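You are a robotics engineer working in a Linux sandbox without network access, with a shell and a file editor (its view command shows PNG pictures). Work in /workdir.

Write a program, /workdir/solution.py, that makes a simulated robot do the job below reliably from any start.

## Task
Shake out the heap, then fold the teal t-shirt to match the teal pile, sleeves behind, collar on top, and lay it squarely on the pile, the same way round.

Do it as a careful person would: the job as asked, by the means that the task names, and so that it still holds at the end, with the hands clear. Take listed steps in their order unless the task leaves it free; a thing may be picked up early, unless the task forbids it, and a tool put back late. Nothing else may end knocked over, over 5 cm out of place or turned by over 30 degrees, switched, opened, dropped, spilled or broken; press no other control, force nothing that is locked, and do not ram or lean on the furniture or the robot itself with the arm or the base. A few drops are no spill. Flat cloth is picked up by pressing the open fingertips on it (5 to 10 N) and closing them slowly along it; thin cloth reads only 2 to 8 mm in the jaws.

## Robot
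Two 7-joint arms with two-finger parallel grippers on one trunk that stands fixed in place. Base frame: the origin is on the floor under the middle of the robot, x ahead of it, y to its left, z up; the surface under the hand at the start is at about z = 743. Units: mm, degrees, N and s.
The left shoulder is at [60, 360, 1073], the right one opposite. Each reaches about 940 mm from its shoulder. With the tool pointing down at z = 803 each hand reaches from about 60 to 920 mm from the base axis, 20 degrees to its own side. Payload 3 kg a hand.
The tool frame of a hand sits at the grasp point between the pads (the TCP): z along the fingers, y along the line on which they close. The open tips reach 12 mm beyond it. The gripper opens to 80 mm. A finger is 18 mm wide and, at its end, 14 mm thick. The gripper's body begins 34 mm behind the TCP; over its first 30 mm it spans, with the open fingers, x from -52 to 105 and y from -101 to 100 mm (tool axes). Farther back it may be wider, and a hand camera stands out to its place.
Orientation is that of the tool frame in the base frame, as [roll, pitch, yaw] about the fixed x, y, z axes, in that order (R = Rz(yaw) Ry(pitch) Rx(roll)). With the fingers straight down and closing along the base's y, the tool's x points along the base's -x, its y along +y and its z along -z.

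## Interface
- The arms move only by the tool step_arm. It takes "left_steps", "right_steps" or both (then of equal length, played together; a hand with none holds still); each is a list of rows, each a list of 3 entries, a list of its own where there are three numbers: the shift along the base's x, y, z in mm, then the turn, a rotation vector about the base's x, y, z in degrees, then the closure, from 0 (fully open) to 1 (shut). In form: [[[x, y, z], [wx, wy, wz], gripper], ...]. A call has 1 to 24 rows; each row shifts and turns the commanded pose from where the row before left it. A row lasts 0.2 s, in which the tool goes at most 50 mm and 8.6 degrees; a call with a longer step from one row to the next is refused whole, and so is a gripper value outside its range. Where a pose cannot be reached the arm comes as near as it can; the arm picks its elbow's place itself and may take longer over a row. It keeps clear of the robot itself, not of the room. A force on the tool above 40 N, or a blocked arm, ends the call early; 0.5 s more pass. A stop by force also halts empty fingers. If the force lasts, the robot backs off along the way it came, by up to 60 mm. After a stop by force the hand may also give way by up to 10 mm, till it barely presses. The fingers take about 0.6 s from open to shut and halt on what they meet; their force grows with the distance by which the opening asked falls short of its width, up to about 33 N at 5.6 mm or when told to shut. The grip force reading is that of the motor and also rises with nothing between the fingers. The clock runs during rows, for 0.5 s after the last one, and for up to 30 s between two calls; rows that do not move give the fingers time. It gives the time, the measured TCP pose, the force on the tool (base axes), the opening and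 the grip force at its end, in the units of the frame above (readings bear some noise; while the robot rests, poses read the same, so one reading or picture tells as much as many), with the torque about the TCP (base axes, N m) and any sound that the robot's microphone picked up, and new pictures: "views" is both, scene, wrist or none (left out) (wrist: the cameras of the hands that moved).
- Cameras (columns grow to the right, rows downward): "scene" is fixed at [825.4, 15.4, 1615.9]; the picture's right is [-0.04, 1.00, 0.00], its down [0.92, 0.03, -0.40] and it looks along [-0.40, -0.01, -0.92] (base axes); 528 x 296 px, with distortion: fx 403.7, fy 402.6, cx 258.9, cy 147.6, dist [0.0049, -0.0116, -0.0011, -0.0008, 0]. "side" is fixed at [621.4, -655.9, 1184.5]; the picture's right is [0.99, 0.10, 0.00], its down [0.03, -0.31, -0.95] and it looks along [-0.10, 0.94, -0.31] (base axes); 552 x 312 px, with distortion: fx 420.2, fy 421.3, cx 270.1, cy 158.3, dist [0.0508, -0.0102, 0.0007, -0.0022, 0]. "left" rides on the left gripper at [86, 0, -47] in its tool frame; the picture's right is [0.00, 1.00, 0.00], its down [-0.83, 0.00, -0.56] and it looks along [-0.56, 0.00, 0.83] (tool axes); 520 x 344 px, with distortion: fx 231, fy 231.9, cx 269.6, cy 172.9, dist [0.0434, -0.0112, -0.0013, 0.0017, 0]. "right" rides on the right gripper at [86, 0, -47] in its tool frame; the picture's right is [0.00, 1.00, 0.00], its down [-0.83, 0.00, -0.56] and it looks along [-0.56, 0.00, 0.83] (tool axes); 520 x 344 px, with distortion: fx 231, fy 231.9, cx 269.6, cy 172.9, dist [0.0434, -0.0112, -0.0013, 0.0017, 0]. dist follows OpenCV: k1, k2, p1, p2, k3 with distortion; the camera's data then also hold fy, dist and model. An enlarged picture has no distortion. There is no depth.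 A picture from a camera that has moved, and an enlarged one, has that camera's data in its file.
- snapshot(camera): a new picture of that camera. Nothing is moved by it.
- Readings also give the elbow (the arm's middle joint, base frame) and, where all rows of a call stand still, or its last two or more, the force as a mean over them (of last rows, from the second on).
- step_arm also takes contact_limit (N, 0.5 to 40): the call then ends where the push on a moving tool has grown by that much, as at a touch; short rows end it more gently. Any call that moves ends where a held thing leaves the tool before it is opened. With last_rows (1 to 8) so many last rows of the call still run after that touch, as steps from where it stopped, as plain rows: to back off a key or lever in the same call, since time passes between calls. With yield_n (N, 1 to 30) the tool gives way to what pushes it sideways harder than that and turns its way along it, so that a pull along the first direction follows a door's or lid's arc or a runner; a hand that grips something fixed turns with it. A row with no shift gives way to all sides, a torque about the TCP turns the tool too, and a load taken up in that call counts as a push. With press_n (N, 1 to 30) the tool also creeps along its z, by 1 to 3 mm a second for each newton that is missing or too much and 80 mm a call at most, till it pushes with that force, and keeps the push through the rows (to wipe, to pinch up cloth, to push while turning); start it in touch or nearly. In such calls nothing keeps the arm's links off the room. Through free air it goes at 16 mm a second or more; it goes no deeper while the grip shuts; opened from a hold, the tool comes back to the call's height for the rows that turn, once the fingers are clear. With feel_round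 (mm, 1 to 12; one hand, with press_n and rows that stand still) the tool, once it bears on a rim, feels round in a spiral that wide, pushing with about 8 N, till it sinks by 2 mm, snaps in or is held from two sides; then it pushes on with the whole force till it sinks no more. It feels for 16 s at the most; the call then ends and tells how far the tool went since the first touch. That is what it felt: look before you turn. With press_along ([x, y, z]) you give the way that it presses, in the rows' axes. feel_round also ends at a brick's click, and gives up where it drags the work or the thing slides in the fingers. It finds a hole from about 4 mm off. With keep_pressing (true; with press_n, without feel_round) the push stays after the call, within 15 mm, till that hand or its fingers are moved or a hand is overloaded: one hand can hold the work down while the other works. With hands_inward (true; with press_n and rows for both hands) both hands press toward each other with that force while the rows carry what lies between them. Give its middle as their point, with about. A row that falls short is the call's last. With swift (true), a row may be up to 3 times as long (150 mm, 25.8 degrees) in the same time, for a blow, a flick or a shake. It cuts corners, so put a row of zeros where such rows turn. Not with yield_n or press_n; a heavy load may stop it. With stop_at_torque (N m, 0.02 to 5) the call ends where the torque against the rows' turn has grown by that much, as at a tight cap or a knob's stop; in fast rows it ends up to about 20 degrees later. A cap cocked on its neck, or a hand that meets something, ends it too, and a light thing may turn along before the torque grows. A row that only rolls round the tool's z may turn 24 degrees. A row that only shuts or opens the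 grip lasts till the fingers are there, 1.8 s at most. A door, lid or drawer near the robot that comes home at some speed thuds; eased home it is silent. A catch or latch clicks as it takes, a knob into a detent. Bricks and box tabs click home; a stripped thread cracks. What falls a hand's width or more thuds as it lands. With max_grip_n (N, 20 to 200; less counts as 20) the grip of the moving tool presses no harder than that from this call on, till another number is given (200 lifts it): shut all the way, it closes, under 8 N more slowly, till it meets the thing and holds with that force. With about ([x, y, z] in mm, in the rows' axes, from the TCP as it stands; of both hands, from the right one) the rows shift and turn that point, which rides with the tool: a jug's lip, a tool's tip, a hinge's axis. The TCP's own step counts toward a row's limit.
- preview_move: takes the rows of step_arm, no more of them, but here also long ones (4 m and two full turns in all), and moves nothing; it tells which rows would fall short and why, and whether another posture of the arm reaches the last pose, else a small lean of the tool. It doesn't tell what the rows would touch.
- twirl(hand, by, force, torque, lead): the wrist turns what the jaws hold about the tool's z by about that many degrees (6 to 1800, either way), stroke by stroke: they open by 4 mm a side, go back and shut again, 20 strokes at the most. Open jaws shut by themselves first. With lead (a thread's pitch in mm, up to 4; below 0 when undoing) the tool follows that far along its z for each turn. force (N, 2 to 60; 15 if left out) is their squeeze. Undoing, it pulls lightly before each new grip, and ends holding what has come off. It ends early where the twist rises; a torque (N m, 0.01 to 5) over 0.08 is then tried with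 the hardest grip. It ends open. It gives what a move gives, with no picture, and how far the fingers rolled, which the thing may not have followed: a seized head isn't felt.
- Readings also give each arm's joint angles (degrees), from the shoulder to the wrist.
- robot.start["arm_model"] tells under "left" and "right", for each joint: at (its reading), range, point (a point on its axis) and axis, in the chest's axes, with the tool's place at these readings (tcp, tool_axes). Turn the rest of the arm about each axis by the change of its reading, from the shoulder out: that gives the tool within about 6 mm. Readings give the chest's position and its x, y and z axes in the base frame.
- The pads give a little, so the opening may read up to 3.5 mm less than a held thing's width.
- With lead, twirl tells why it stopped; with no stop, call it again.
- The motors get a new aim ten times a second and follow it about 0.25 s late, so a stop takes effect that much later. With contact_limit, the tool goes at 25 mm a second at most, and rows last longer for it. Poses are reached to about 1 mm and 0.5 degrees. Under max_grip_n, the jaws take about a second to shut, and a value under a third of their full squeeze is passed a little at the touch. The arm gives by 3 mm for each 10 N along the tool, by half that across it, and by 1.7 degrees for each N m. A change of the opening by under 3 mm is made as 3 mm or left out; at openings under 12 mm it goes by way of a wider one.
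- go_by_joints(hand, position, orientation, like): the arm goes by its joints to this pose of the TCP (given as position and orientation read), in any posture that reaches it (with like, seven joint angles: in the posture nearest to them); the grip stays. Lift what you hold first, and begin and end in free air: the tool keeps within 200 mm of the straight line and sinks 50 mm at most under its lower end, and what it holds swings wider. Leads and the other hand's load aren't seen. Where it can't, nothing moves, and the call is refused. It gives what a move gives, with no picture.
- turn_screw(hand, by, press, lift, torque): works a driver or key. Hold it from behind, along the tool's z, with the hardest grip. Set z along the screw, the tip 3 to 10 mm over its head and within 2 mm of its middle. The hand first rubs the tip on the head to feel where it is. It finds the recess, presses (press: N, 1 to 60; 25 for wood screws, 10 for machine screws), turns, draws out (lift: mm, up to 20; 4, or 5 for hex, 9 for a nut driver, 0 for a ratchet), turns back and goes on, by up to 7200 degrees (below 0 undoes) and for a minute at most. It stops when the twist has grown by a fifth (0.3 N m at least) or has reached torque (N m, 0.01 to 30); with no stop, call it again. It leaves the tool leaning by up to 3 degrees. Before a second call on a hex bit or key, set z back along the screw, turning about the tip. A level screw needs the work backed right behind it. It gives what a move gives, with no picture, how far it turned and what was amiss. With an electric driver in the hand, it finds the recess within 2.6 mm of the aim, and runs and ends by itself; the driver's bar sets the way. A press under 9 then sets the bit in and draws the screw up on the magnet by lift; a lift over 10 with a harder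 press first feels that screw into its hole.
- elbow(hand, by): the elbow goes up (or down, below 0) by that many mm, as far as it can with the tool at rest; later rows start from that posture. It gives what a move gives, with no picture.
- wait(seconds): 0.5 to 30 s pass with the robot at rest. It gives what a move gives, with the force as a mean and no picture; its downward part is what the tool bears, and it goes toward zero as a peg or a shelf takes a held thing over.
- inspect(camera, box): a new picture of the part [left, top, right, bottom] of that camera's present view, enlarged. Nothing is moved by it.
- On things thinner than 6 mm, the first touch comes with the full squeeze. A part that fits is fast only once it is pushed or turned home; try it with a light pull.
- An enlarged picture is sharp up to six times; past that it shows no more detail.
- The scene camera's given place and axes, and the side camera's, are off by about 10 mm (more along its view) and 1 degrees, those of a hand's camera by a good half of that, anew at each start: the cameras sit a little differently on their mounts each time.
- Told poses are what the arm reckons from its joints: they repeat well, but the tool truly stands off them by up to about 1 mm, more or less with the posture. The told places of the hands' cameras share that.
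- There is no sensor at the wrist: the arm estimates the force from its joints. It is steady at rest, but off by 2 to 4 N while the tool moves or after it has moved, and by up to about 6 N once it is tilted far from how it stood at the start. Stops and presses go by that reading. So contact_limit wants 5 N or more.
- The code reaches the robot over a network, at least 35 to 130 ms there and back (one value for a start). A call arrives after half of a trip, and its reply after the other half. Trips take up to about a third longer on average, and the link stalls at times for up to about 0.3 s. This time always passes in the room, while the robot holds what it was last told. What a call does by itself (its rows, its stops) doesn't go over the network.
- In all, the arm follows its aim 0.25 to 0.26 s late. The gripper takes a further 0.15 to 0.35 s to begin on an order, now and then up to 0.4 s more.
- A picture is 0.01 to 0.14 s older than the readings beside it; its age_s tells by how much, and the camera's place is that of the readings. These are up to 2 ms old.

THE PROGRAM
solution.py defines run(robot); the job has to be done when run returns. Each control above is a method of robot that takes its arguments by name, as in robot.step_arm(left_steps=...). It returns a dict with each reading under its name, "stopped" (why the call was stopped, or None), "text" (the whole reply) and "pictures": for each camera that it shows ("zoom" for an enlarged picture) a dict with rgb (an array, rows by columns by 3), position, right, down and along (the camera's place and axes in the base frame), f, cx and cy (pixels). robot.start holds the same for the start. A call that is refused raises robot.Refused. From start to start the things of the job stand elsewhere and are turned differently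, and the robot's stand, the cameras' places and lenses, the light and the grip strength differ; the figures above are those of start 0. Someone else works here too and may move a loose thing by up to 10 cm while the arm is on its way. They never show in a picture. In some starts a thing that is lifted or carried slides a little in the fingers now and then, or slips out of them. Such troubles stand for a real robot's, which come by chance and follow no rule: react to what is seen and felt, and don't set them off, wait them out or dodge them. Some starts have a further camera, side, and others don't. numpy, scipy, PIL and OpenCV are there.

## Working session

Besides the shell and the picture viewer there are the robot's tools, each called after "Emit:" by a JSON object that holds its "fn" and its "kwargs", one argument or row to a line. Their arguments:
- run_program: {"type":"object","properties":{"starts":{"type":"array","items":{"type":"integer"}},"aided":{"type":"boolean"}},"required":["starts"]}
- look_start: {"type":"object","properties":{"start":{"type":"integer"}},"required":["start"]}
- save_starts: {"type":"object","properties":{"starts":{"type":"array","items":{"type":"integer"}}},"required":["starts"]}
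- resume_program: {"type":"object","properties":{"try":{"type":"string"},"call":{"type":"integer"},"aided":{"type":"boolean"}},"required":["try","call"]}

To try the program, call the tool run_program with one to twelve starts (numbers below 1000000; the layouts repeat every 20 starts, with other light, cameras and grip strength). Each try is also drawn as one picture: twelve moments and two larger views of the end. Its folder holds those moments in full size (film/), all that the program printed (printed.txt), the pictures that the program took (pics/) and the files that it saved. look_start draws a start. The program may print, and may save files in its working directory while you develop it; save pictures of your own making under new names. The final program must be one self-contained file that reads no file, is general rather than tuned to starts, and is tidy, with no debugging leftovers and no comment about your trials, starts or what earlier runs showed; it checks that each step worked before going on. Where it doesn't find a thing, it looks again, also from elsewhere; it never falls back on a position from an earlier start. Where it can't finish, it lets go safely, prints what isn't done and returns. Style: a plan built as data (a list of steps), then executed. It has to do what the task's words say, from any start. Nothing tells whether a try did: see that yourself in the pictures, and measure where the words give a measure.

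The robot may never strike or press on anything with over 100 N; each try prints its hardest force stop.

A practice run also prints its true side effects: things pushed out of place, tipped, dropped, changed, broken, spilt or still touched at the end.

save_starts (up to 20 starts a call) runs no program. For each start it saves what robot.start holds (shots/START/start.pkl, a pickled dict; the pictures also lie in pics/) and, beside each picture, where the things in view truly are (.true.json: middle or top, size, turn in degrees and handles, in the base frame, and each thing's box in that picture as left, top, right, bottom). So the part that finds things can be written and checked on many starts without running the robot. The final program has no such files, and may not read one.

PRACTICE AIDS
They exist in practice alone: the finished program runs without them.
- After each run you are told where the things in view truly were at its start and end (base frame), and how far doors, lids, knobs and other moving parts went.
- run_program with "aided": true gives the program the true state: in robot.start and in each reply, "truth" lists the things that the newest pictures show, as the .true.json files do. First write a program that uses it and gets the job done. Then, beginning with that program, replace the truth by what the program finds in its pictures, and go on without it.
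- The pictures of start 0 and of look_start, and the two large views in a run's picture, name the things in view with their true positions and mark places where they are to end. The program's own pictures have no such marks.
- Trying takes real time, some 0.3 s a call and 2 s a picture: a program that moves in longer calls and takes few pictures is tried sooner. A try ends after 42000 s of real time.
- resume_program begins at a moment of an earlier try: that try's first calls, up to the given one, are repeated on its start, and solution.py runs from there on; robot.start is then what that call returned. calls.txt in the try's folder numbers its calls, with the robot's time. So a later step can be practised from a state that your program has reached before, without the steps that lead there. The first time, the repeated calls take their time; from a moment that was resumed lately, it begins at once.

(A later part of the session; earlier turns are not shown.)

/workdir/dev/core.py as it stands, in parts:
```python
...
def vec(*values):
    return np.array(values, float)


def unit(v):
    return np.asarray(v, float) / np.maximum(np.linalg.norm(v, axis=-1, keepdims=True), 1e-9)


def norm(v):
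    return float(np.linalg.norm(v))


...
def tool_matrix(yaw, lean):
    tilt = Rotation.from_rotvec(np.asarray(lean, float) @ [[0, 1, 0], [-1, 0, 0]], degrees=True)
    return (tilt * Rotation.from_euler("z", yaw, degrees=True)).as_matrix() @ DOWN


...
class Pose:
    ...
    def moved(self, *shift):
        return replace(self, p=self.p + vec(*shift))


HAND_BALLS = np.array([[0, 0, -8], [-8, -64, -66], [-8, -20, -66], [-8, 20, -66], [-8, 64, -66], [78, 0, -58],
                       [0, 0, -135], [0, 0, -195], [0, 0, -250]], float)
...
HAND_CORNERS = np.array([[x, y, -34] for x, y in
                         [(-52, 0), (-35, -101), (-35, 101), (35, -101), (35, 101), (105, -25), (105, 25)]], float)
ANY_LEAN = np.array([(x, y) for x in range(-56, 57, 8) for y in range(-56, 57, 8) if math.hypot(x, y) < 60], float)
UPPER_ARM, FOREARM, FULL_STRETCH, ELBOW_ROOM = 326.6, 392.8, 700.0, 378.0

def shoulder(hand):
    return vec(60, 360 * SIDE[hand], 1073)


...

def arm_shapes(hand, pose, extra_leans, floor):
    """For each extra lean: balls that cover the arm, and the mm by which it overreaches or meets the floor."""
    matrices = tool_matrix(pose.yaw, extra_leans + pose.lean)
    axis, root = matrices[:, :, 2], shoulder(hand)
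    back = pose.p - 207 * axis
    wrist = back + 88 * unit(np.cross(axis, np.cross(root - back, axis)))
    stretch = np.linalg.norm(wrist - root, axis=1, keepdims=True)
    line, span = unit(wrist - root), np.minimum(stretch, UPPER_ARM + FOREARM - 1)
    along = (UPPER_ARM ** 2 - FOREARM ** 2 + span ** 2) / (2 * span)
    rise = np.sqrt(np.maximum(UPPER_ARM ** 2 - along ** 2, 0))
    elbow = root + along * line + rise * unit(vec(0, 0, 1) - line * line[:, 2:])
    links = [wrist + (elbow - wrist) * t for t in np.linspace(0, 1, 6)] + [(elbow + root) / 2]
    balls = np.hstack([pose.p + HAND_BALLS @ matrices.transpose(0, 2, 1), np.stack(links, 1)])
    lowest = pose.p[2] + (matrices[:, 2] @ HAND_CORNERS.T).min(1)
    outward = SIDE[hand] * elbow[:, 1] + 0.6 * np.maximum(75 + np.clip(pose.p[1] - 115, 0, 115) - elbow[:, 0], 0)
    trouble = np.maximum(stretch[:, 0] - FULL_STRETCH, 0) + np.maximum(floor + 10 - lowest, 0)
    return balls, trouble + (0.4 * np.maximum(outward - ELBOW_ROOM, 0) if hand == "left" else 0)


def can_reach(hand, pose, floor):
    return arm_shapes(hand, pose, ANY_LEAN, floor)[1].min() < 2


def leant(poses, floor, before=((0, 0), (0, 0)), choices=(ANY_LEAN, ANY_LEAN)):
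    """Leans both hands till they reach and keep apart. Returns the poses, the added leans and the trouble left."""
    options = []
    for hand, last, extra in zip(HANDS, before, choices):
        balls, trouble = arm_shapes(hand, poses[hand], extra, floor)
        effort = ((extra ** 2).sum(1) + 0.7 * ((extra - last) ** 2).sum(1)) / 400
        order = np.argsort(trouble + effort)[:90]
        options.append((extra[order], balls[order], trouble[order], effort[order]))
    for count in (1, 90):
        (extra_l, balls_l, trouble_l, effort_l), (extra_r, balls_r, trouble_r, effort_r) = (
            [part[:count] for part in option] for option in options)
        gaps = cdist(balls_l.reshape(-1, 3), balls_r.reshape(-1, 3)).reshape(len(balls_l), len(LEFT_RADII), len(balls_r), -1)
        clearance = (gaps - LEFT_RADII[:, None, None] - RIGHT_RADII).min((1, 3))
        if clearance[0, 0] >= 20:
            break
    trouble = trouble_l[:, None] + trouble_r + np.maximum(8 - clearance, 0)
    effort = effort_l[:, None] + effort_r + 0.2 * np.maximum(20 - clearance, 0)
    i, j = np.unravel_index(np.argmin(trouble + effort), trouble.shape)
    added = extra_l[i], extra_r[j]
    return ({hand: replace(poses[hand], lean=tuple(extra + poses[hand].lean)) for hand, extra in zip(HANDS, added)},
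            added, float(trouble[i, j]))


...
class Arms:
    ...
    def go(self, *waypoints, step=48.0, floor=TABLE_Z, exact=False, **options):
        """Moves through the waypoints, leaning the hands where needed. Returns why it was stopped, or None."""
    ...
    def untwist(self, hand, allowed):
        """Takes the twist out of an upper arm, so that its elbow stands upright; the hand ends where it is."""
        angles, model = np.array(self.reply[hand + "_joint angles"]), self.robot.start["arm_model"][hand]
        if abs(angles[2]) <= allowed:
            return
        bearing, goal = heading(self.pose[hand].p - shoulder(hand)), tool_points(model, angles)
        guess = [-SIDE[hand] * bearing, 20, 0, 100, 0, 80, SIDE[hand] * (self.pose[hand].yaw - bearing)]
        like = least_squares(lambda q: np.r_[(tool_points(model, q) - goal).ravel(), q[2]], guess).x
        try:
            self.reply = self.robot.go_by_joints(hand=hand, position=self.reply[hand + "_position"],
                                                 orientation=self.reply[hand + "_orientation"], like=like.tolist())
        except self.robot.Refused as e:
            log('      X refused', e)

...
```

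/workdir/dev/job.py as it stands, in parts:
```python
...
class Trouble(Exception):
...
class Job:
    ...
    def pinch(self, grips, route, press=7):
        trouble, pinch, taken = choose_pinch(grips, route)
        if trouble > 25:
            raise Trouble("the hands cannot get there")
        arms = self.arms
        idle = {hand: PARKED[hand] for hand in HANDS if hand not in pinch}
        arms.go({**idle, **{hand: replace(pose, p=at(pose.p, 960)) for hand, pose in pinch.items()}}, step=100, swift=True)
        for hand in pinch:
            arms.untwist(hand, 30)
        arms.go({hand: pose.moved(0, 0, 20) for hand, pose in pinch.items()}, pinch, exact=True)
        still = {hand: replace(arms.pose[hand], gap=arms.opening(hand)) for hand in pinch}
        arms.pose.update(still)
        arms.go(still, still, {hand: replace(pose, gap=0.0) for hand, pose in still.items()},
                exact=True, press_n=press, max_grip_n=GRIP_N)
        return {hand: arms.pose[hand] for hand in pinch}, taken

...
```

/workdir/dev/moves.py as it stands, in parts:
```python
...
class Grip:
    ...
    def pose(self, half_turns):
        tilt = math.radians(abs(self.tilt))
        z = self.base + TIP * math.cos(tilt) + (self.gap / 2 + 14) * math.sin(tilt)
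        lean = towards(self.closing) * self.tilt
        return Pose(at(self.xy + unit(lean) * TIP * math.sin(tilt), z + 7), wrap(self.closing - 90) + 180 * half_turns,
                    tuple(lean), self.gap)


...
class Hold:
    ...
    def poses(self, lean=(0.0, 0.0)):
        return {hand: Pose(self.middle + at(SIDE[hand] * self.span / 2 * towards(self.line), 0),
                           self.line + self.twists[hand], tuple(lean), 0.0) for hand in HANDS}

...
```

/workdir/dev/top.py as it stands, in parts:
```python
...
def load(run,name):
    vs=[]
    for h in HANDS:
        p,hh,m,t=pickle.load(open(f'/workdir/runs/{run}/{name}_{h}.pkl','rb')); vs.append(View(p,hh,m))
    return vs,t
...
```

```bash
cd /workdir/dev && cat c1.py dbg.py mk.sh mock.py ../tmp/m.py ../tmp/d.py 2>/dev/null; ls tmp ../tmp 2>/dev/null | head -50
```

```text
VAR={0:(48,0,9,(15,50,10,7)),1:(90,90,9,(20,44,14,7)),3:(140,0,0,(10,44,14,10)),6:(48,90,0,(15,60,22,7)),
     14:(90,0,12,(20,36,8,10)),16:(140,90,12,(0,44,14,10)),4:(48,0,0,(12,60,14,7)),8:(90,90,9,(22,56,22,10)),9:(70,0,9,(15,40,10,7)),
     2:(70,0,9,(15,50,14,7)),5:(70,90,9,(15,50,14,7)),10:(70,0,9,(15,50,14,7))}
NLOOK=[0]
def keep(job,name,views):
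    NLOOK[0]+=1
    t=LAST[0].get('truth')
    pickle.dump(([vars(v) for v in views],t),open('L%02d_%s.pkl'%(NLOOK[0],name),'wb'))
    return next((q for q in t or [] if q['name']=='teal t-shirt'),None)
def look(job,name):
    views=job.views_from(*LOOKS); t=keep(job,name,views)
    log('LOOK',NLOOK[0],name,t)
    return views,job.shirt_in(views),t
def lay_hem(job,tips,u,face_up,step):
    yh=float(np.clip(min(job.pile.point(a*115,b*95)[1] for a in(1,-1) for b in(1,-1))-440,-295,-280))
    front=heading(u)+(0 if face_up else 180)
    def way(hold):
        job.hem=vec(550,-335) if hold.line>90 else vec(500,yh)
        return job.hem+(0,445),job.hem+(0,15)
    job.spread(tips,lambda low,taken:wrap(low.line+(-90-front),90),way,330,step)
def fold_side(job,H,u,sg,sleeve,sleeve_out,cl,half=97.,hemw=157.):
    w=across(u); hd=heading(u); a=H+u*20+w*sg*(hemw-18); b=sleeve-20*sleeve_out
    grips=[Grip(p,0,hd+cl,30.,0.,base_at(p)) for p in (a,b)]
    route=lambda pinch,taken:folding(pinch,{h:t.xy-2*w*((t.xy-H)@w-sg*half) for h,t in taken.items()},TABLE_Z+30,lean=12)
    job.carry(route(*job.pinch(grips,route)),step=60); job.let_go()
def fold_hem(job,box,tilt):
    u=box.along; hd=heading(u)
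    grips=[Grip(p,hd+180,hd+180,44.,tilt,base_at(p)+(0 if tilt else 4)) for p in (box.point(-box.length/2+12,sg*(box.width/2-18)) for sg in (1,-1))]
    drag=u*max(box.point(-box.length/2,0)[1]+385,15)
    def route(pinch,taken):
        drawn={h:replace(p,p=p.p+at(-drag,16),gap=0.) for h,p in pinch.items()}
        return [drawn]+folding(drawn,{h:t.xy+u*(box.length-12-32)-drag for h,t in taken.items()},TABLE_Z+40)
    job.carry(route(*job.pinch(grips,route)),step=60); job.let_go()
def onto_pile(job,box,tilt,gap,inset,press):
    u=box.along; hd=heading(u); pile=job.pile; L=box.length-inset
    grips=[Grip(p,hd,hd,gap,tilt,base_at(p)+(0 if tilt else 8)) for p in (box.point(box.length/2-10-inset,sg*(box.width/2-20)) for sg in (1,-1))]
    near=-pile.length/2+2; floor=PILE_Z+14
    def stages(pinch,taken):
        low=Hold.of(pinch); line=wrap(low.line+heading(pile.along)-hd+180,90)
        up=low.to(low.middle[:2]-u*90,PILE_Z+L+45)
        over=low.to(pile.point(near-15,0),PILE_Z+L+40,line=line)
        way=[]; right=None
        for t in np.linspace(0,1,9):
            poses=over.to(pile.point(near-15+t*(L+10),0),PILE_Z+32+(L-32)*(1-t)**0.85).poses()
            if right is None or can_reach('right',poses['right'],floor): right=poses['right']
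            way.append({'left':poses['left'],'right':right})
        apart=lambda w:[{'left':p['left'],'right':replace(p['right'],lean=(0,-28))} for p in w]
        return [low.to(low.middle[:2]-u*15,TABLE_Z+70).poses()]+apart([up.poses()]+up.way_to(up.to(vec(590,up.middle[1]),up.middle[2],line=line))),apart([over.poses()]),apart(way)
    lift,travel,way=stages(*job.pinch(grips,lambda p,t:sum(stages(p,t),[]),press))
    job.carry(lift,step=70); job.carry(travel,step=80); job.carry(way,step=50,floor=floor); job.let_go()
def dry(job):
    global TABLE_Z,PILE_Z
    arms=job.arms; go=arms.go; play=arms.play
    def play2(hands,path,options):
        options={k:v for k,v in options.items() if k not in('press_n','contact_limit')}
        t=arms.reply['time_s']; st=play(hands,path,options)
        log('      rows',len(path),'extra %.1f'%(arms.reply['time_s']-t-0.2*len(path)),{h:(round(norm(np.array(arms.reply[h+'_position'])-path[-1][h].p)),round(path[-1][h].yaw),np.round(path[-1][h].lean).tolist()) for h in hands})
        return st
    arms.play=play2; arms.opening=lambda h:max(float(arms.reply[h+'_opening']),2.)
    job.survey(); TABLE_Z+=125; PILE_Z+=40
    me=layout(job.robot); rot=[0,25,-25,80,-80,50,-50][me%7]
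    u=towards(180+rot); c=vec(640,-110); w=across(u)
    for face in (False,True)[::1 if me%2 else -1]:
        job.views_from(*LOOKS)
        try: lay_hem(job,[Tip(c+sg*157*w,unit(sg*w-u),.25) for sg in(1,-1)],u,face,70)
        except Trouble as e: log('TROUBLE',e)
    H=job.hem; u=vec(0,1)
    for sg in (1,-1):
        job.views_from(LOOKS[0]); fold_side(job,H,u,sg,H+u*310+across(u)*sg*248,across(u)*sg,90*(me%2))
    job.views_from(LOOKS[0]); fold_hem(job,Box(H+u*205,u,410,189),9)
    job.views_from(LOOKS[0]); onto_pile(job,Box(vec(H[0],-385+305),u,210,189),15,50,14,7); job.look_at_pile()
def main(robot):
    job=Job(robot); me=layout(robot)
    if DRY: return dry(job)
    step,cl,hem_tilt,scoop=VAR[me]; log(me,VAR[me])
    views=job.survey(); t=keep(job,'survey',views); log(job.pile,job.mounts)
    pv=job.look_at_pile(); keep(job,'pile',pv); job.pile=find_pile(pv) or job.pile; log(job.pile)
    mask=job.shirt_in(views); hem_done=False
    for op in range(6):
        tips=tips_of(closed(mask,16)); C=np.array(t['own_corners'])[:,:2]; N=np.array(t['neck'][:2])
        up=(C[1]-C[0])[0]*(N-C[0])[1]-(C[1]-C[0])[1]*(N-C[0])[0]>0
        near=[min(tips,key=lambda p:norm(p.xy-c)) for c in C[:2]]
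        u=across(unit(C[0]-C[1])); u=u*np.sign(u@(GRID[mask].mean(0)-C[0]))
        log('tips',[(p.xy.tolist(),round(p.filled,2)) for p in tips],'yellow',(yellow_map(views,746)&closed(mask,50)).sum(),'up',up)
        if hem_done and not up and (N-C[0])@u>360 and norm(C[0]-C[1])>270: break
        try:
            if op and norm(C[0]-C[1])>255 and all(norm(p.xy-c)<35 for p,c in zip(near,C)):
                log('HEM OP'); lay_hem(job,near,u,u@across(C[1]-C[0])>0,step); hem_done=True
            else:
                pair=max(itertools.combinations(tips,2),key=lambda p:norm(p[0].xy-p[1].xy)-250*(p[0].filled+p[1].filled))
                if len(job.let_go_at)==2 and min(p[0] for p in job.let_go_at)<420:
                    a,b=job.let_go_at; n=across(unit(a-b))
                    far=max(tips,key=lambda p:abs((p.xy-a)@n)-200*p.filled)
                    old=[p for p in tips if min(norm(p.xy-a),norm(p.xy-b))<55 and norm(p.xy-far.xy)>170]
                    if old: pair=far,max(old,key=lambda p:norm(p.xy-far.xy)-900*p.filled)
                log('OP',pair); job.spread(pair,lambda low,taken:90.,lambda hold:(vec(790,-100),vec(365,-100)),600,70); hem_done=False
            log('span',job.span)
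        except Trouble as e:
            log('TROUBLE',e); job.let_go(); job.let_go_at=[]
        views,mask,t=look(job,'op%d'%op)
    else: return
    H=C[:2].mean(0); u=unit(u+unit(N-H)); w=across(u)
    for sg in (1,-1):
        edge=outline(mask); s,a=(edge-H)@u,(edge-H)@w*sg
        tip=edge[np.argmax(np.where(s>200,a+0.35*s,-1e9))]; pts=GRID[mask]; out=unit(tip-pts[np.linalg.norm(pts-tip,axis=1)<35].mean(0))
        hemw=float(np.max(a[(s>10)&(s<40)])); log('FOLD',sg,H,u,tip,out,hemw)
        fold_side(job,H,u,sg,tip,out,cl,hemw=hemw); views,mask,t=look(job,'side%d'%sg)
    box=Box.round(cv2.morphologyEx(mask.astype(np.uint8),cv2.MORPH_OPEN,disc(20)),u); log(box)
    fold_hem(job,box,hem_tilt); views,mask,t=look(job,'half')
    box=Box.round(cv2.morphologyEx(mask.astype(np.uint8),cv2.MORPH_OPEN,disc(20)),u); log(box)
    pv=job.look_at_pile(); keep(job,'pile',pv); job.pile=find_pile(pv) or job.pile; log(job.pile)
    onto_pile(job,box,*scoop)
    log(keep(job,'end',job.look_at_pile()+job.views_from(SURVEY[1])))
def run(robot):
    try: main(Spy(robot,9000))
    except Late: log('late')
    except Exception: log(traceback.format_exc()); print('error')
import time, pickle, traceback
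T0=time.time()
LOG=open('log.txt','w')
def log(*a): print(*a,file=LOG,flush=True)
def layout(robot):
    p=robot.start['left_position']; return min(IDS,key=lambda s:abs(IDS[s][0]-p[0])+abs(IDS[s][1]-p[1]))
class Late(BaseException): pass
VIEWS='both'; CPU=[0]; NCALL=[0]; LAST=[None]
def shirt_truth(reply):
    return next((t for t in reply.get('truth') or [] if t['name']=='teal t-shirt'),None)
def note(reply,tag):
    st=(reply['stopped'] or '')[:160]
    f=lambda h:'%s %s F%s o%.1f E%s'%(h[0],[round(v) if i<2 else v for i,v in enumerate(reply[h+'_position'])],reply[h+'_force'],reply[h+'_opening'],[round(v) for v in reply.get(h+'_elbow')])
    log('[%d %5.0fs %6.1f] %s | %s | %s %s'%(NCALL[0],time.time()-T0,reply['time_s'],tag,f('left'),f('right'),st))
    log('      J',[[round(v) for v in reply[h+'_joint angles']] for h in ('left','right')])
    t=shirt_truth(reply); x=[l for l in reply['text'].split('\n') if 'short' in l or 'sound' in l or 'could' in l]
    if x: log('      X',x)
    if t: log('      T',[[int(v) for v in c] for c in t['own_corners']+[t['neck']]],'open',t['lies_open'],'top',t['top_z'])
class Spy:
    def __init__(s,robot,limit): s.r=robot; s.start=robot.start; s.Refused=robot.Refused; s.limit=limit
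    def __getattr__(s,name):
        fn=getattr(s.r,name)
        def call(**kw):
            if time.time()-T0>s.limit: raise Late()
            if name=='step_arm': VIEWS and kw.setdefault('views',VIEWS)
            NCALL[0]+=1
            cpu=time.process_time()-CPU[0]; r=fn(**kw); LAST[0]=r; CPU[0]=time.process_time()
            if name in('step_arm','wait','go_by_joints','elbow'):
                who=[f.name for f in traceback.extract_stack()[:-1] if f.name not in('go','play2','carry','play','send','run','call','main','<module>','_run_code','_run_module_as_main','run_path','_run_module_code')][-2:]
                n=len(kw.get('left_steps') or kw.get('right_steps') or [])
                note(r,'/'.join(who)+' n%d c%.1f '%(n,cpu)+' '.join(k for k in kw if k not in('left_steps','right_steps','views','position','orientation')))
            return r
        return call
#!/bin/bash
# usage: mk.sh main.py [extra line]
cd /workdir; (cat dev/core.py dev/moves.py dev/job.py dev/ids.py dev/dbg.py dev/$1; echo "$2") > solution.py
"""Kinematic stand-in without cloth: checks rows, reach and clearances."""
import pickle,numpy as np,sys,runpy
from scipy.spatial.transform import Rotation as Rot
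class Refused(Exception): pass
class Mock:
    Refused=Refused
    def __init__(s,start,G,pics):
        s.start=pickle.load(open(f'/workdir/shots/{start}/start.pkl','rb')); s.G=G; s.pics=pics; s.n=0
        s.r={k:v for k,v in s.start.items() if k!='pictures'}
        s.start['truth']=pics(0,'left')[1]
    def step_arm(s,**kw):
        G=s.G; r=s.r=dict(s.r); n=len(kw.get('left_steps') or kw.get('right_steps')); assert 1<=n<=24
        k=3 if kw.get('swift') else 1; worst=[1e9,0,1e9]
        for i in range(n):
            for h in ('left','right'):
                if h+'_steps' not in kw: continue
                d,w,g=kw[h+'_steps'][i]; assert np.linalg.norm(d)<=50*k and np.linalg.norm(w)<=8.6*k and 0<=g<=1
                r[h+'_position']=(np.array(r[h+'_position'])+d).round(2).tolist()
                r[h+'_orientation']=(Rot.from_rotvec(w,degrees=True)*Rot.from_euler('xyz',r[h+'_orientation'],degrees=True)).as_euler('xyz',degrees=True).tolist()
                r[h+'_opening']=max(80*(1-g),3)
        r['time_s']+=0.2*n+0.65; r['stopped']=None
        return r
    def snapshot(s,camera):
        p,t=s.pics(s.n//2,camera); s.n+=1
        return dict(s.r,pictures={camera:p},truth=t)
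    def go_by_joints(s,**kw): return s.r
    def elbow(s,**kw): return s.r
    def preview_move(s,**kw): return 0
    def inspect(s,**kw): return s.r
    def wait(s,seconds): s.r=dict(s.r,time_s=s.r['time_s']+seconds); return s.r
import sys,os,time; sys.path.insert(0,'/workdir/dev'); os.chdir('/workdir/tmp')
from mock import *
import importlib.util
for s in map(int,sys.argv[1:]):
    sp=importlib.util.spec_from_file_location('sol','/workdir/solution.py'); m=importlib.util.module_from_spec(sp); sys.modules['sol']=m; sp.loader.exec_module(m); G=vars(m)
    def pics(i,h):
        p,hh,mm,t=pickle.load(open(f'/workdir/runs/004_start{s}/s{min(i,2)}_{h}.pkl','rb')) if i<4 or not os.path.exists(f'/workdir/runs/004_start{s}/a_{h}.pkl') else pickle.load(open(f'/workdir/runs/004_start{s}/a_{h}.pkl','rb'))
        return p,t
    t=time.time(); r=Mock(s,G,pics); G['run'](r); print(s,r.r['time_s'],time.time()-t)
    L=open('log.txt').read()
    if 'Traceback' in L: print(L[-900:])
    print([l for l in L.split('\n') if 'TROUBLE' in l])
import sys,re,glob,collections,numpy as np
ext=collections.defaultdict(list); ey=collections.defaultdict(list)
for r in sorted(glob.glob('/workdir/runs/%s_*'%sys.argv[1])):
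    L=[l for l in open(f'{r}/log.txt').read().split('\n') if not l.startswith(('      T','      X'))]
    for i,l in enumerate(L):
        m=re.match(r'\s+rows (\d+) extra ([\d.]+) (.*)',l)
        if m:
            d=eval(m[3]); c=L[i-2]; tag=re.search(r'\] (\S+) n\d+ c([\d.]+) (.*?)\|',c)
            E=[eval(e) for e in re.findall(r'E(\[.*?\])',c)]
            k=tag[1]+' '+tag[3]; ext[k].append((float(m[2]),float(tag[2]))); ey[k].append(E[0][1])
            if max(v[0] for v in d.values())>7 or 'stopped' in c or E[0][1]>385: print(r[-7:],re.sub(r'F\[.*?\] o\S+|\[\d+ +\d+s','',c)[:170],[v for v in d.values()],L[i-1].strip()[:40])
for k in ext if len(sys.argv)>2 else []: a=np.array(ext[k]); print('%-34s extra med %.1f max %.1f cpu med %.1f max %.1f elbow y max %d'%(k,np.median(a[:,0]),a[:,0].max(),np.median(a[:,1]),a[:,1].max(),max(ey[k])))
../tmp:
L01_survey.pkl
L02_pile.pkl
L03_op0.pkl
L04_op1.pkl
L05_op2.pkl
L06_op3.pkl
L07_op4.pkl
L08_op5.pkl
a_left.pkl
a_right.pkl
b_left.pkl
b_right.pkl
d.py
f.py
g.py
g2.py
h.py
k.py
log.txt
m.py
p.py
s0_left.pkl
s0_right.pkl
s1_left.pkl
s1_right.pkl
s2_left.pkl
s2_right.pkl
sw.py
```

```bash
cd /workdir && cat tmp/sw.py; grep -v '^      T' runs/017_start1/log.txt | tail -42 | cut -c1-230
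```

```text
import sys,re,glob,pickle
exec(open('/workdir/dev/core.py').read())
AM=pickle.load(open('/workdir/shots/0/start.pkl','rb'))['arm_model']
def fk(h,q):
    m=AM[h]; R=np.eye(3); t=np.zeros(3); pts=[]
    for a,p,q0,qi in zip(m['axis'],m['point'],m['at'],q):
        a=np.array(a);p=np.array(p); pts.append(R@p+t)
        Ri=Rotation.from_rotvec(a*(qi-q0),degrees=True).as_matrix(); t=t+R@(p-Ri@p); R=R@Ri
    o=vec(0,0,1073)
    return np.array(pts)+o,R@np.array(m['tcp'])+t+o,R@np.array(m['tool_axes']).T
def swivel(h,pts):
    root=shoulder(h); line=unit(pts[4]-root); e=pts[3]-root; e=unit(e-line*(e@line)); up=unit(vec(0,0,1)-line*line[2])
    return SIDE[h]*math.degrees(math.atan2(np.cross(e,up)@line,e@up))
def balls(h,pts,p,M,planar):
    root=shoulder(h); w=pts[4]; e=pts[3]
    if planar:
        line=unit(w-root); d=e-root; al=d@line; e=root+al*line+norm(d-al*line)*unit(vec(0,0,1)-line*line[2])
    return np.vstack([p+HAND_BALLS@M.T,[w+(e-w)*t for t in np.linspace(0,1,6)],[(e+root)/2]])
if __name__=='__main__':
  rows=[]
  for r in sorted(glob.glob('/workdir/runs/%s_*'%sys.argv[1])):
    L=[l for l in open(f'{r}/log.txt').read().split('\n')]
    prev=None
    for i,l in enumerate(L):
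        if l.startswith('      J'):
            J=eval(l[8:]); F=[fk(h,q) for h,q in zip(HANDS,J)]; sw=[swivel(h,f[0]) for h,f in zip(HANDS,F)]
            c=[]
            for pl in (1,0):
                B=[balls(h,*f,pl) for h,f in zip(HANDS,F)]; g=cdist(*B)-np.array(HAND_RADII+[65]*7)[:,None]-np.array(HAND_RADII+[65]*7)
                c+=[g[9:].min(),g[:,9:].min()]
            tag=re.search(r'\] (\S+) n(\d+)',L[i-1])
            if r.endswith(tuple('start'+s for s in sys.argv[2:])): print(r[-2:],'%-20s'%tag[1],'n%2s'%tag[2],np.round(sw).astype(int),'planar',np.round(c[:2]).astype(int),'true',np.round(c[2:]).astype(int),[np.round(f[1]).astype(int).tolist() for f in F],[q[:3] for q in J])
      rows 7 extra -0.4 {'left': (130, 0, [28.0, 0.0]), 'right': (146, 0, [28.0, 0.0])}
[70   329s  114.8] onto_pile/pinch n6 c0.9 swift | l [524, 13, 1049.9] F[-2.9, 2.2, -4.5] o71.9 E[183, 343, 1375] | r [569, -87, 1063.2] F[-0.4, -0.3, 0.1] o72.2 E[251, -281, 1326] 
      J [[-21, 10, 47, 121, -125, -14, 18], [22, 25, 1, 84, 14, 100, 22]]
      X ["left hand out of reach, approached as far as the arm can: row 1 (row 1: the arm can't take that pose from this posture; short by 11.0 mm and 6.0 degrees)"]
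      rows 6 extra 1.6 {'left': (135, -180, [24.0, 15.0]), 'right': (166, 0, [-32.0, 7.0])}
[71   332s  115.9] onto_pile/pinch n5 c0.0 swift | l [531, 9, 1044.0] F[-4.8, 3.0, -0.5] o69.1 E[216, 343, 1360] | r [562, -83, 1059.1] F[-0.6, 0.5, 1.3] o69.1 E[217, -293, 1352] stopped in row 2 (left hand): the force on the tool
      J [[-12, 16, 37, 114, -129, -22, 18], [23, 17, 1, 96, 15, 86, 21]]
      X ['left hand out of reach, approached as far as the arm can: row 2 (row 2: joint 5, 6 at its end (1 is at the shoulder); short by 9.0 mm and 10.0 degrees)']
      rows 5 extra 0.1 {'left': (126, -180, [24.0, 15.0]), 'right': (158, 0, [-32.0, 7.0])}
      X refused it found no way there; nothing moved
[73   336s  117.0] onto_pile/pinch n12 c0.0  | l [539, 9, 1032.9] F[-2.8, 3.5, -2.0] o58.9 E[230, 334, 1351] | r [563, -81, 1038.6] F[-1.3, 1.6, 0.4] o59.2 E[211, -293, 1355] stopped in row 3 (left hand): the force on the tool pas
      J [[-6, 18, 31, 110, -136, -24, 19], [24, 16, 1, 101, 15, 80, 25]]
      X ['left hand out of reach, approached as far as the arm can: row 3 (row 3: joint 5, 6 at its end (1 is at the shoulder); short by 10.0 mm and 4.0 degrees)']
      rows 12 extra -1.3 {'left': (161, -180, [24.0, 15.0]), 'right': (189, 0, [-24.0, 15.0])}
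[74   346s  121.4] onto_pile/pinch n3 c0.0 max_grip_n | l [539, 10, 1030.8] F[-1.7, 2.9, -3.9] o0.3 E[230, 330, 1350] | r [565, -84, 1037.9] F[-0.3, 0.0, -0.1] o0.6 E[209, -293, 1356] 
      J [[-3, 18, 29, 109, -137, -25, 22], [24, 15, 1, 101, 14, 79, 25]]
      rows 3 extra 3.8 {'left': (2, -146, [-23.0, 38.0]), 'right': (3, -6, [20.0, -7.0])}
[75   357s  125.2] dry/onto_pile n11 c0.3 swift | l [544, -133, 1062.1] F[-2.6, 1.3, -3.2] o0.3 E[218, 303, 1353] | r [638, -121, 1062.5] F[0.4, 1.0, 0.3] o0.6 E[263, -349, 1329] 
      J [[-1, 19, 46, 118, -24, 9, 0], [0, 24, 6, 98, 59, 87, -92]]
      rows 11 extra 1.6 {'left': (1, -62, [-24.0, 32.0]), 'right': (2, 78, [24.0, -60.0])}
[76   362s  127.5] onto_pile/untwist n0 c0.2 hand like | l [544, -133, 1061.8] F[-4.1, 0.8, -4.2] o0.3 E[164, 250, 1362] | r [638, -120, 1062.6] F[0.3, 0.8, 0.4] o0.6 E[262, -349, 1329] 
      J [[45, 13, 2, 118, 25, 9, -38], [0, 24, 6, 98, 59, 87, -92]]
[77   373s  132.0] dry/onto_pile n8 c0.0 swift | l [451, 238, 1053.9] F[-1.9, 2.1, -2.9] o0.3 E[24, 407, 1394] | r [548, 251, 1058.7] F[1.4, 1.7, 0.2] o0.6 E[248, -205, 1291] stopped in row 8 (left hand): the arm was blocked (fore
      J [[20, -22, -23, 153, 62, 63, -101], [35, 34, 13, 83, 50, 48, -64]]
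      rows 8 extra 2.9 {'left': (51, -62, [-8.0, 56.0]), 'right': (53, 78, [16.0, -44.0])}
Traceback (most recent call last):
  File "solution.py", line 830, in run
    try: main(Spy(robot,9000))
         ~~~~^^^^^^^^^^^^^^^^^
  File "solution.py", line 789, in main
    if DRY: return dry(job)
                   ~~~^^^^^
  File "solution.py", line 786, in dry
    job.views_from(LOOKS[0]); onto_pile(job,Box(vec(H[0],-385+305),u,210,189),15,50,14,7); job.look_at_pile()
                              ~~~~~~~~~^^^^^^^^^^^^^^^^^^^^^^^^^^^^^^^^^^^^^^^^^^^^^^^^^^
  File "solution.py", line 765, in onto_pile
    job.carry(lift,step=70); job.carry(travel,step=80); job.carry(way,step=50,floor=floor); job.let_go()
                             ~~~~~~~~~^^^^^^^^^^^^^^^^
  File "solution.py", line 627, in carry
    raise Trouble("the cloth is not held: %s" % stopped)
<run_path>.Trouble: the cloth is not held: stopped in row 8 (left hand): the arm was blocked (forearm on something outside); the commanded pose is now the measured one
```

```bash
cd /workdir && grep -v '^      T' runs/017_start0/log.txt | tail -36 | cut -c1-230; python3 -c "
import pickle
s=pickle.load(open('shots/0/start.pkl','rb'))
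print(s['arm_model']['left'])"
```

```text
[68   328s  112.0] onto_pile/pinch n3 c0.0  | l [574, 4, 897.3] F[-0.7, -1.1, -0.7] o50.0 E[296, 291, 1288] | r [426, 4, 893.7] F[-0.4, -1.7, 1.9] o50.0 E[172, -265, 1365] 
      J [[9, 35, 23, 98, 13, 64, -158], [28, 13, 22, 133, -52, 43, 91]]
      rows 3 extra 1.4 {'left': (1, -180, [24.0, 15.0]), 'right': (1, 0, [-24.0, 15.0])}
[69   336s  115.0] onto_pile/pinch n3 c0.0 max_grip_n | l [574, 4, 897.3] F[-0.7, -1.0, -0.7] o0.2 E[296, 291, 1288] | r [426, 4, 893.8] F[0.1, -1.7, 1.7] o0.2 E[171, -265, 1365] 
      J [[9, 35, 23, 98, 13, 64, -158], [28, 12, 22, 133, -52, 43, 91]]
      rows 3 extra 2.4 {'left': (0, -180, [24.0, 15.0]), 'right': (0, 0, [-24.0, 15.0])}
[70   346s  118.8] dry/onto_pile n11 c0.1 swift | l [558, -18, 1063.4] F[0.8, 0.7, 0.2] o0.2 E[206, 294, 1358] | r [621, -153, 1063.8] F[-1.0, -2.0, 0.4] o0.2 E[172, -326, 1378] 
      J [[9, 16, 31, 102, -9, 65, -22], [25, 6, -11, 115, 34, 57, -120]]
      rows 11 extra 1.6 {'left': (1, -65, [0.0, 0.0]), 'right': (1, 115, [0.0, -28.0])}
[71   352s  120.5] onto_pile/untwist n0 c0.0 hand like | l [558, -19, 1064.0] F[0.2, 0.1, -1.2] o0.2 E[185, 267, 1360] | r [621, -154, 1063.4] F[1.6, -2.2, 0.7] o0.2 E[171, -327, 1378] 
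      J [[36, 14, 2, 101, -1, 65, -27], [25, 6, -11, 115, 35, 57, -120]]
[72   361s  124.6] dry/onto_pile n5 c0.0 swift | l [470, 350, 1058.5] F[0.5, 0.3, -2.1] o0.2 E[143, 414, 1384] | r [534, 214, 1057.7] F[0.1, -2.3, 1.3] o0.2 E[205, -215, 1327] 
      J [[92, -13, -81, 120, -19, 98, -46], [43, 24, 6, 96, 36, 37, -92]]
      rows 5 extra 3.1 {'left': (1, -65, [32.0, -16.0]), 'right': (2, 115, [0.0, -36.0])}
[73   371s  127.9] onto_pile/untwist n0 c0.1 hand like | l [470, 350, 1058.1] F[1.5, 1.6, -0.5] o0.2 E[133, 352, 1391] | r [534, 214, 1057.7] F[-0.2, -3.3, 2.5] o0.2 E[205, -215, 1327] 
      J [[14, -2, -7, 121, -11, 95, -55], [43, 24, 6, 96, 36, 37, -92]]
[74   386s  133.0] dry/onto_pile n10 c0.0 swift | l [572, 388, 945.6] F[1.5, 0.9, 0.0] o0.2 E[179, 458, 1361] | r [628, 262, 942.1] F[1.4, -1.0, 0.8] o0.2 E[282, -149, 1186] stopped in row 8 (left hand): the arm was blocked; the c
      J [[-70, 20, 71, 128, -32, 56, -44], [43, 55, 3, 60, 26, 47, -85]]
      rows 10 extra 3.1 {'left': (134, -65, [0.0, -8.0]), 'right': (61, 115, [-8.0, -44.0])}
Traceback (most recent call last):
  File "solution.py", line 830, in run
    try: main(Spy(robot,9000))
         ~~~~^^^^^^^^^^^^^^^^^
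  File "solution.py", line 789, in main
    if DRY: return dry(job)
                   ~~~^^^^^
  File "solution.py", line 786, in dry
    job.views_from(LOOKS[0]); onto_pile(job,Box(vec(H[0],-385+305),u,210,189),15,50,14,7); job.look_at_pile()
                              ~~~~~~~~~^^^^^^^^^^^^^^^^^^^^^^^^^^^^^^^^^^^^^^^^^^^^^^^^^^
  File "solution.py", line 765, in onto_pile
    job.carry(lift,step=70); job.carry(travel,step=80); job.carry(way,step=50,floor=floor); job.let_go()
                                                        ~~~~~~~~~^^^^^^^^^^^^^^^^^^^^^^^^^
  File "solution.py", line 627, in carry
    raise Trouble("the cloth is not held: %s" % stopped)
<run_path>.Trouble: the cloth is not held: stopped in row 8 (left hand): the arm was blocked; the commanded pose is now the measured one

{'at': [7.55, -20.42, 7.0, 150.04, 3.19, 50.26, 12.08], 'range': [[-164.0, 164.0], [-99.0, 99.0], [-164.0, 164.0], [6.0, 174.0], [-164.0, 164.0], [-33.0, 179.0], [-209.0, 119.0]], 'point': [[60.0, 360.0, 0.0], [60.0, 360.0, 0.0], [-49.3, 374.5, 296.1], [25.4, 354.4, 324.7], [364.8, 277.1, 142.7], [364.8, 277.1, 142.7], [450.9, 258.6, 35.8]], 'axis': [[0.0, 0.0, -1.0], [0.1314, 0.9913, 0.0], [0.3459, -0.0459, -0.9371], [0.2437, 0.9689, 0.0426], [-0.7522, 0.1612, 0.6389], [0.2093, 0.9779, -0.0003], [-0.0004, 0.0004, 1.0]], 'slides': [False, False, False, False, False, False, False], 'tcp': [450.9, 258.6, -64.2], 'tool_axes': [[-1.0, 0.0001, -0.0004], [0.0001, 1.0, -0.0004], [0.0004, -0.0004, -1.0]]}
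```

```bash
cd /workdir && python3 tmp/sw.py 017 0 2 8 12 18 | grep -E 'onto_pile' | grep -v pinch | cut -c1-200
```

```text
t0 dry/onto_pile        n11 [ 9 -1] planar [154 101] true [154 101] [[558, -15, 1058], [618, -148, 1066]] [[9, 16, 31], [25, 6, -11]]
t0 onto_pile/untwist    n 0 [ 1 -1] planar [143  92] true [143  92] [[556, -24, 1065], [618, -146, 1067]] [[36, 14, 2], [25, 6, -11]]
t0 dry/onto_pile        n 5 [14  2] planar [ 86 130] true [ 86 130] [[470, 349, 1060], [529, 219, 1063]] [[92, -13, -81], [43, 24, 6]]
t0 onto_pile/untwist    n 0 [0 2] planar [ 80 124] true [ 80 124] [[468, 351, 1060], [529, 219, 1063]] [[14, -2, -7], [43, 24, 6]]
t0 dry/onto_pile        n10 [19  2] planar [131 120] true [131 120] [[571, 386, 944], [625, 264, 940]] [[-70, 20, 71], [43, 55, 3]]
12 dry/onto_pile        n 9 [16  1] planar [131 147] true [131 147] [[621, -24, 1066], [556, -152, 1062]] [[7, 27, 34], [24, -4, -8]]
12 onto_pile/untwist    n 0 [0 1] planar [128 161] true [128 161] [[627, -8, 1059], [556, -152, 1062]] [[33, 24, 0], [24, -4, -8]]
12 dry/onto_pile        n 6 [0 3] planar [ 64 125] true [ 64 124] [[521, 412, 1062], [459, 277, 1061]] [[13, 1, -13], [50, 26, 7]]
12 dry/onto_pile        n10 [-5  3] planar [ 69 119] true [ 69 119] [[701, 319, 854], [645, 183, 860]] [[13, 33, -10], [38, 54, 4]]
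12 onto_pile/let_go     n 4 [-4  1] planar [ 78 125] true [ 78 125] [[705, 325, 980], [630, 192, 970]] [[13, 22, -11], [40, 45, 2]]
18 dry/onto_pile        n10 [13  0] planar [165 127] true [165 127] [[584, -11, 1056], [594, -158, 1059]] [[4, 21, 36], [15, 2, -1]]
18 onto_pile/untwist    n 0 [0 0] planar [161 130] true [161 130] [[587, -9, 1063], [594, -160, 1058]] [[35, 17, 0], [15, 2, -1]]
18 dry/onto_pile        n 6 [-1  7] planar [ 69 129] true [ 69 129] [[463, 431, 1058], [481, 279, 1063]] [[14, 2, -16], [43, 29, 14]]
18 dry/onto_pile        n12 [-11  -2] planar [ 58 127] true [ 58 124] [[666, 445, 848], [655, 293, 880]] [[15, 31, -21], [49, 65, -2]]
18 onto_pile/let_go     n 4 [-6 -2] planar [ 63 131] true [ 63 126] [[673, 448, 980], [652, 293, 996]] [[14, 18, -20], [49, 54, -2]]
t2 dry/onto_pile        n11 [ 9 -1] planar [158 101] true [158 101] [[552, -24, 1061], [622, -156, 1067]] [[8, 16, 33], [25, 6, -12]]
t2 onto_pile/untwist    n 0 [ 0 -1] planar [157 109] true [157 109] [[560, -16, 1059], [622, -156, 1067]] [[36, 14, 1], [25, 6, -12]]
t2 dry/onto_pile        n 5 [20  0] planar [167 115] true [167 115] [[525, 155, 1058], [586, 32, 1060]] [[98, -19, -70], [34, 13, -2]]
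t8 dry/onto_pile        n11 [ 8 -1] planar [169 119] true [169 119] [[569, -9, 1064], [617, -159, 1068]] [[9, 16, 30], [25, 5, -12]]
t8 onto_pile/untwist    n 0 [ 0 -1] planar [157 111] true [157 111] [[561, -17, 1065], [617, -159, 1068]] [[36, 14, 1], [25, 5, -12]]
t8 dry/onto_pile        n 5 [0 0] planar [ 93 135] true [ 93 135] [[475, 298, 1061], [531, 162, 1066]] [[21, -1, -11], [45, 18, 0]]
t8 dry/onto_pile        n10 [-7  5] planar [125 151] true [125 151] [[666, 378, 856], [702, 224, 893]] [[12, 28, -14], [37, 62, 6]]
t8 onto_pile/let_go     n 4 [-4  2] planar [132 164] true [132 164] [[669, 381, 982], [692, 227, 1005]] [[13, 16, -16], [39, 52, 2]]
```

```bash
cd /workdir/dev && python3 - <<'E'
import re
s=open('core.py').read()
old=s[s.index('def arm_shapes'):s.index('def can_reach')]
new='''def arm_shapes(hand, pose, extra_leans, floor):
    """For each extra lean: balls that cover the arm, the mm by which it overreaches or meets the room, and
    how near the shoulder and the wrist come to their singular postures."""
    matrices = tool_matrix(pose.yaw, extra_leans + pose.lean)
    axis, root = matrices[:, :, 2], shoulder(hand)
    back = pose.p - 207 * axis
    wrist = back + 88 * unit(np.cross(axis, np.cross(root - back, axis)))
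    stretch = np.linalg.norm(wrist - root, axis=1, keepdims=True)
    line, span = unit(wrist - root), np.minimum(stretch, UPPER_ARM + FOREARM - 1)
    along = (UPPER_ARM ** 2 - FOREARM ** 2 + span ** 2) / (2 * span)
    rise = np.sqrt(np.maximum(UPPER_ARM ** 2 - along ** 2, 0))
    elbow = root + along * line + rise * unit(vec(0, 0, 1) - line * line[:, 2:])
    links = [wrist + (elbow - wrist) * t for t in np.linspace(0, 1, 6)] + [(elbow + root) / 2]
    balls = np.hstack([pose.p + HAND_BALLS @ matrices.transpose(0, 2, 1), np.stack(links, 1)])
    lowest = pose.p[2] + (matrices[:, 2] @ HAND_CORNERS.T).min(1)
    trouble = np.maximum(stretch[:, 0] - FULL_STRETCH, 0) + np.maximum(floor + 10 - lowest, 0)
    ahead = unit(line[:, :2])
    pitch = [np.degrees(np.arctan2(-v[:, 2], (v[:, :2] * ahead).sum(1))) for v in (axis, wrist - elbow)]
    strain = 0.5 * np.maximum(28 - (pitch[0] - pitch[1]), 0)
    if hand == "left":
        trouble += 0.4 * np.maximum(elbow[:, 1] - ELBOW_ROOM, 0)
        strain += 0.15 * np.maximum(130 - ((elbow - root)[:, :2] * ahead).sum(1), 0)
    return balls, trouble, strain


'''
s=s.replace(old,new)
s=s.replace('''        balls, trouble = arm_shapes(hand, poses[hand], extra, floor)
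        effort = ((extra ** 2).sum(1) + 0.7 * ((extra - last) ** 2).sum(1)) / 400''','''        balls, trouble, strain = arm_shapes(hand, poses[hand], extra, floor)
        effort = strain + ((extra ** 2).sum(1) + 0.7 * ((extra - last) ** 2).sum(1)) / 400''')
s=s.replace("        if abs(angles[2]) <= allowed:\n","        if abs(angles[2]) <= allowed and abs(angles[4]) < 110 and angles[5] > 5:\n")
s=s.replace("ELBOW_ROOM = 326.6, 392.8, 700.0, 378.0","ELBOW_ROOM = 326.6, 392.8, 700.0, 372.0")
open('core.py','w').write(s)
s=open('job.py').read()
s=s.replace('''        arms.go({hand: pose.moved(0, 0, 20) for hand, pose in pinch.items()}, pinch, exact=True)
''','''        arms.go({hand: pose.moved(0, 0, 20) for hand, pose in pinch.items()}, pinch, exact=True)
        if any(norm(arms.pose[hand].p - pinch[hand].p) > 12 for hand in pinch):
            arms.go({hand: arms.pose[hand].moved(0, 0, 100) for hand in pinch}, exact=True)
            raise Trouble("the hands did not get to the cloth")
''')
open('job.py','w').write(s)
E
cd /workdir && dev/mk.sh c1.py "DRY=True; VIEWS=None" && python3 tmp/m.py 0 1 && grep -A2 'onto_pile' tmp/log.txt | grep rows | tail -8
```

```text
0 86.30000000000001 5.98969030380249
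[]
1 89.70000000000002 6.222853183746338
[]
      rows 10 extra 0.7 {'left': (0, -180, [24.0, 15.0]), 'right': (0, 0, [-32.0, 7.0])}
      rows 3 extra 0.6 {'left': (0, -180, [24.0, 15.0]), 'right': (0, 0, [-24.0, 15.0])}
      rows 3 extra 0.6 {'left': (0, -180, [24.0, 15.0]), 'right': (0, 0, [-24.0, 15.0])}
      rows 10 extra 0.7 {'left': (0, -95, [0.0, 0.0]), 'right': (0, 85, [0.0, -28.0])}
      rows 5 extra 0.7 {'left': (0, -95, [40.0, -16.0]), 'right': (0, 85, [0.0, -28.0])}
      rows 11 extra 0.6 {'left': (0, -95, [0.0, 0.0]), 'right': (0, 85, [-8.0, -20.0])}
      rows 4 extra 0.7 {'left': (0, -95, [0.0, -0.0]), 'right': (0, 85, [-8.0, -20.0])}
```

Emit:
{"fn": "run_program", "kwargs": {
  "starts": [0,1,2,3,9,7],
  "aided": true
}}

```text
start 0: the program ran to its end; ended at 143 s after 80 calls; force stops 0; side effects: none; picture: runs/018_start0/film.png
truly, at the start (base frame, mm): teal t-shirt middle [673.0, 22.0, 775.0], its own corners (two of the hem, then the upper outer ends) [[594.0, 17.0, 744.0], [666.0, 27.0, 744.0], [722.0, -76.0, 744.0], [618.0, 99.0, 744.0]], the middle of its top edge [757.0, 1.0, 748.0], 20% lying open; folded teal t-shirt middle [617.0, 334.0, 771.0], turned -65.0 degrees; folded teal t-shirt middle [624.0, 340.0, 750.0], turned -68.0 degrees
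truly, at the end (base frame, mm): teal t-shirt middle [673.0, 22.0, 775.0], its own corners (two of the hem, then the upper outer ends) [[594.0, 17.0, 744.0], [666.0, 27.0, 744.0], [722.0, -76.0, 744.0], [618.0, 99.0, 744.0]], the middle of its top edge [757.0, 1.0, 748.0], 20% lying open; folded teal t-shirt middle [617.0, 334.0, 771.0], turned -65.0 degrees; folded teal t-shirt middle [624.0, 340.0, 750.0], turned -68.0 degrees; wicker basket middle [953.0, 377.0, 785.0], turned -90.0 degrees

start 1: the program ran to its end; ended at 142 s after 79 calls; force stops 0; side effects: none; picture: runs/018_start1/film.png
truly, at the start (base frame, mm): teal t-shirt middle [673.0, -27.0, 775.0], its own corners (two of the hem, then the upper outer ends) [[594.0, -32.0, 744.0], [666.0, -23.0, 744.0], [722.0, -126.0, 744.0], [618.0, 49.0, 744.0]], the middle of its top edge [757.0, -49.0, 748.0], 20% lying open; folded teal t-shirt middle [609.0, 280.0, 771.0], turned -95.0 degrees; folded teal t-shirt middle [619.0, 278.0, 750.0], turned -98.0 degrees; wicker basket middle [945.0, 343.0, 785.0], turned -90.0 degrees; gift tray middle [592.0, -577.0, 755.0], turned -90.0 degrees
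truly, at the end (base frame, mm): teal t-shirt middle [673.0, -27.0, 775.0], its own corners (two of the hem, then the upper outer ends) [[594.0, -32.0, 744.0], [666.0, -23.0, 744.0], [722.0, -126.0, 744.0], [618.0, 49.0, 744.0]], the middle of its top edge [757.0, -49.0, 748.0], 20% lying open; folded teal t-shirt middle [609.0, 280.0, 771.0], turned -95.0 degrees; folded teal t-shirt middle [619.0, 278.0, 750.0], turned -98.0 degrees; wicker basket middle [945.0, 343.0, 785.0], turned -90.0 degrees

start 2: the program ran to its end; ended at 142 s after 80 calls; force stops 0; side effects: none; picture: runs/018_start2/film.png
truly, at the start (base frame, mm): teal t-shirt middle [671.0, -50.0, 778.0], its own corners (two of the hem, then the upper outer ends) [[663.0, -93.0, 744.0], [643.0, -43.0, 745.0], [660.0, 66.0, 744.0], [728.0, -89.0, 744.0]], the middle of its top edge [671.0, -20.0, 800.0], 18% lying open; folded teal t-shirt middle [647.0, 292.0, 771.0], turned -66.0 degrees; folded teal t-shirt middle [654.0, 298.0, 750.0], turned -68.0 degrees
truly, at the end (base frame, mm): teal t-shirt middle [671.0, -50.0, 778.0], its own corners (two of the hem, then the upper outer ends) [[663.0, -93.0, 744.0], [643.0, -43.0, 745.0], [660.0, 66.0, 744.0], [728.0, -89.0, 744.0]], the middle of its top edge [671.0, -20.0, 800.0], 18% lying open; folded teal t-shirt middle [647.0, 292.0, 771.0], turned -66.0 degrees; folded teal t-shirt middle [654.0, 298.0, 750.0], turned -68.0 degrees; wicker basket middle [947.0, 336.0, 785.0], turned -88.0 degrees

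start 3: the program ran to its end; ended at 145 s after 82 calls; force stops 0; side effects: none; picture: runs/018_start3/film.png
truly, at the start (base frame, mm): teal t-shirt middle [673.0, -28.0, 775.0], its own corners (two of the hem, then the upper outer ends) [[594.0, -33.0, 744.0], [666.0, -23.0, 744.0], [722.0, -126.0, 744.0], [618.0, 49.0, 744.0]], the middle of its top edge [757.0, -49.0, 748.0], 20% lying open; folded teal t-shirt middle [591.0, 284.0, 771.0], turned -99.0 degrees; folded teal t-shirt middle [601.0, 281.0, 750.0], turned -101.0 degrees
truly, at the end (base frame, mm): teal t-shirt middle [673.0, -28.0, 775.0], its own corners (two of the hem, then the upper outer ends) [[594.0, -33.0, 744.0], [666.0, -23.0, 744.0], [722.0, -126.0, 744.0], [618.0, 49.0, 744.0]], the middle of its top edge [757.0, -49.0, 748.0], 20% lying open; folded teal t-shirt middle [591.0, 284.0, 771.0], turned -99.0 degrees; folded teal t-shirt middle [601.0, 281.0, 750.0], turned -101.0 degrees; wicker basket middle [935.0, 336.0, 785.0], turned -87.0 degrees

start 9: the program ran to its end; ended at 141 s after 80 calls; force stops 0; side effects: none; picture: runs/018_start9/film.png
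truly, at the start (base frame, mm): teal t-shirt middle [667.0, 4.0, 775.0], its own corners (two of the hem, then the upper outer ends) [[746.0, 9.0, 744.0], [674.0, -1.0, 744.0], [618.0, 102.0, 744.0], [722.0, -73.0, 744.0]], the middle of its top edge [583.0, 26.0, 748.0], 20% lying open; folded teal t-shirt middle [655.0, 375.0, 771.0], turned -96.0 degrees; folded teal t-shirt middle [665.0, 372.0, 750.0], turned -99.0 degrees; gift tray middle [592.0, -527.0, 755.0], turned -90.0 degrees
truly, at the end (base frame, mm): teal t-shirt middle [667.0, 4.0, 775.0], its own corners (two of the hem, then the upper outer ends) [[746.0, 9.0, 744.0], [674.0, -1.0, 744.0], [618.0, 102.0, 744.0], [722.0, -73.0, 744.0]], the middle of its top edge [583.0, 26.0, 748.0], 20% lying open; folded teal t-shirt middle [655.0, 375.0, 771.0], turned -96.0 degrees; folded teal t-shirt middle [665.0, 372.0, 750.0], turned -99.0 degrees; wicker basket middle [945.0, 393.0, 785.0], turned -90.0 degrees

start 7: the program ran to its end; ended at 110 s after 68 calls; force stops 0; side effects: none; picture: runs/018_start7/film.png
truly, at the start (base frame, mm): teal t-shirt middle [669.0, -24.0, 778.0], its own corners (two of the hem, then the upper outer ends) [[677.0, 20.0, 744.0], [697.0, -30.0, 745.0], [680.0, -139.0, 744.0], [612.0, 15.0, 744.0]], the middle of its top edge [669.0, -53.0, 800.0], 18% lying open; folded teal t-shirt middle [635.0, 302.0, 771.0], turned -76.0 degrees; folded teal t-shirt middle [645.0, 315.0, 750.0], turned -79.0 degrees; gift tray middle [592.0, -578.0, 755.0], turned -90.0 degrees
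truly, at the end (base frame, mm): teal t-shirt middle [669.0, -24.0, 778.0], its own corners (two of the hem, then the upper outer ends) [[677.0, 20.0, 744.0], [697.0, -30.0, 745.0], [680.0, -139.0, 744.0], [612.0, 15.0, 744.0]], the middle of its top edge [669.0, -53.0, 800.0], 18% lying open
error
```

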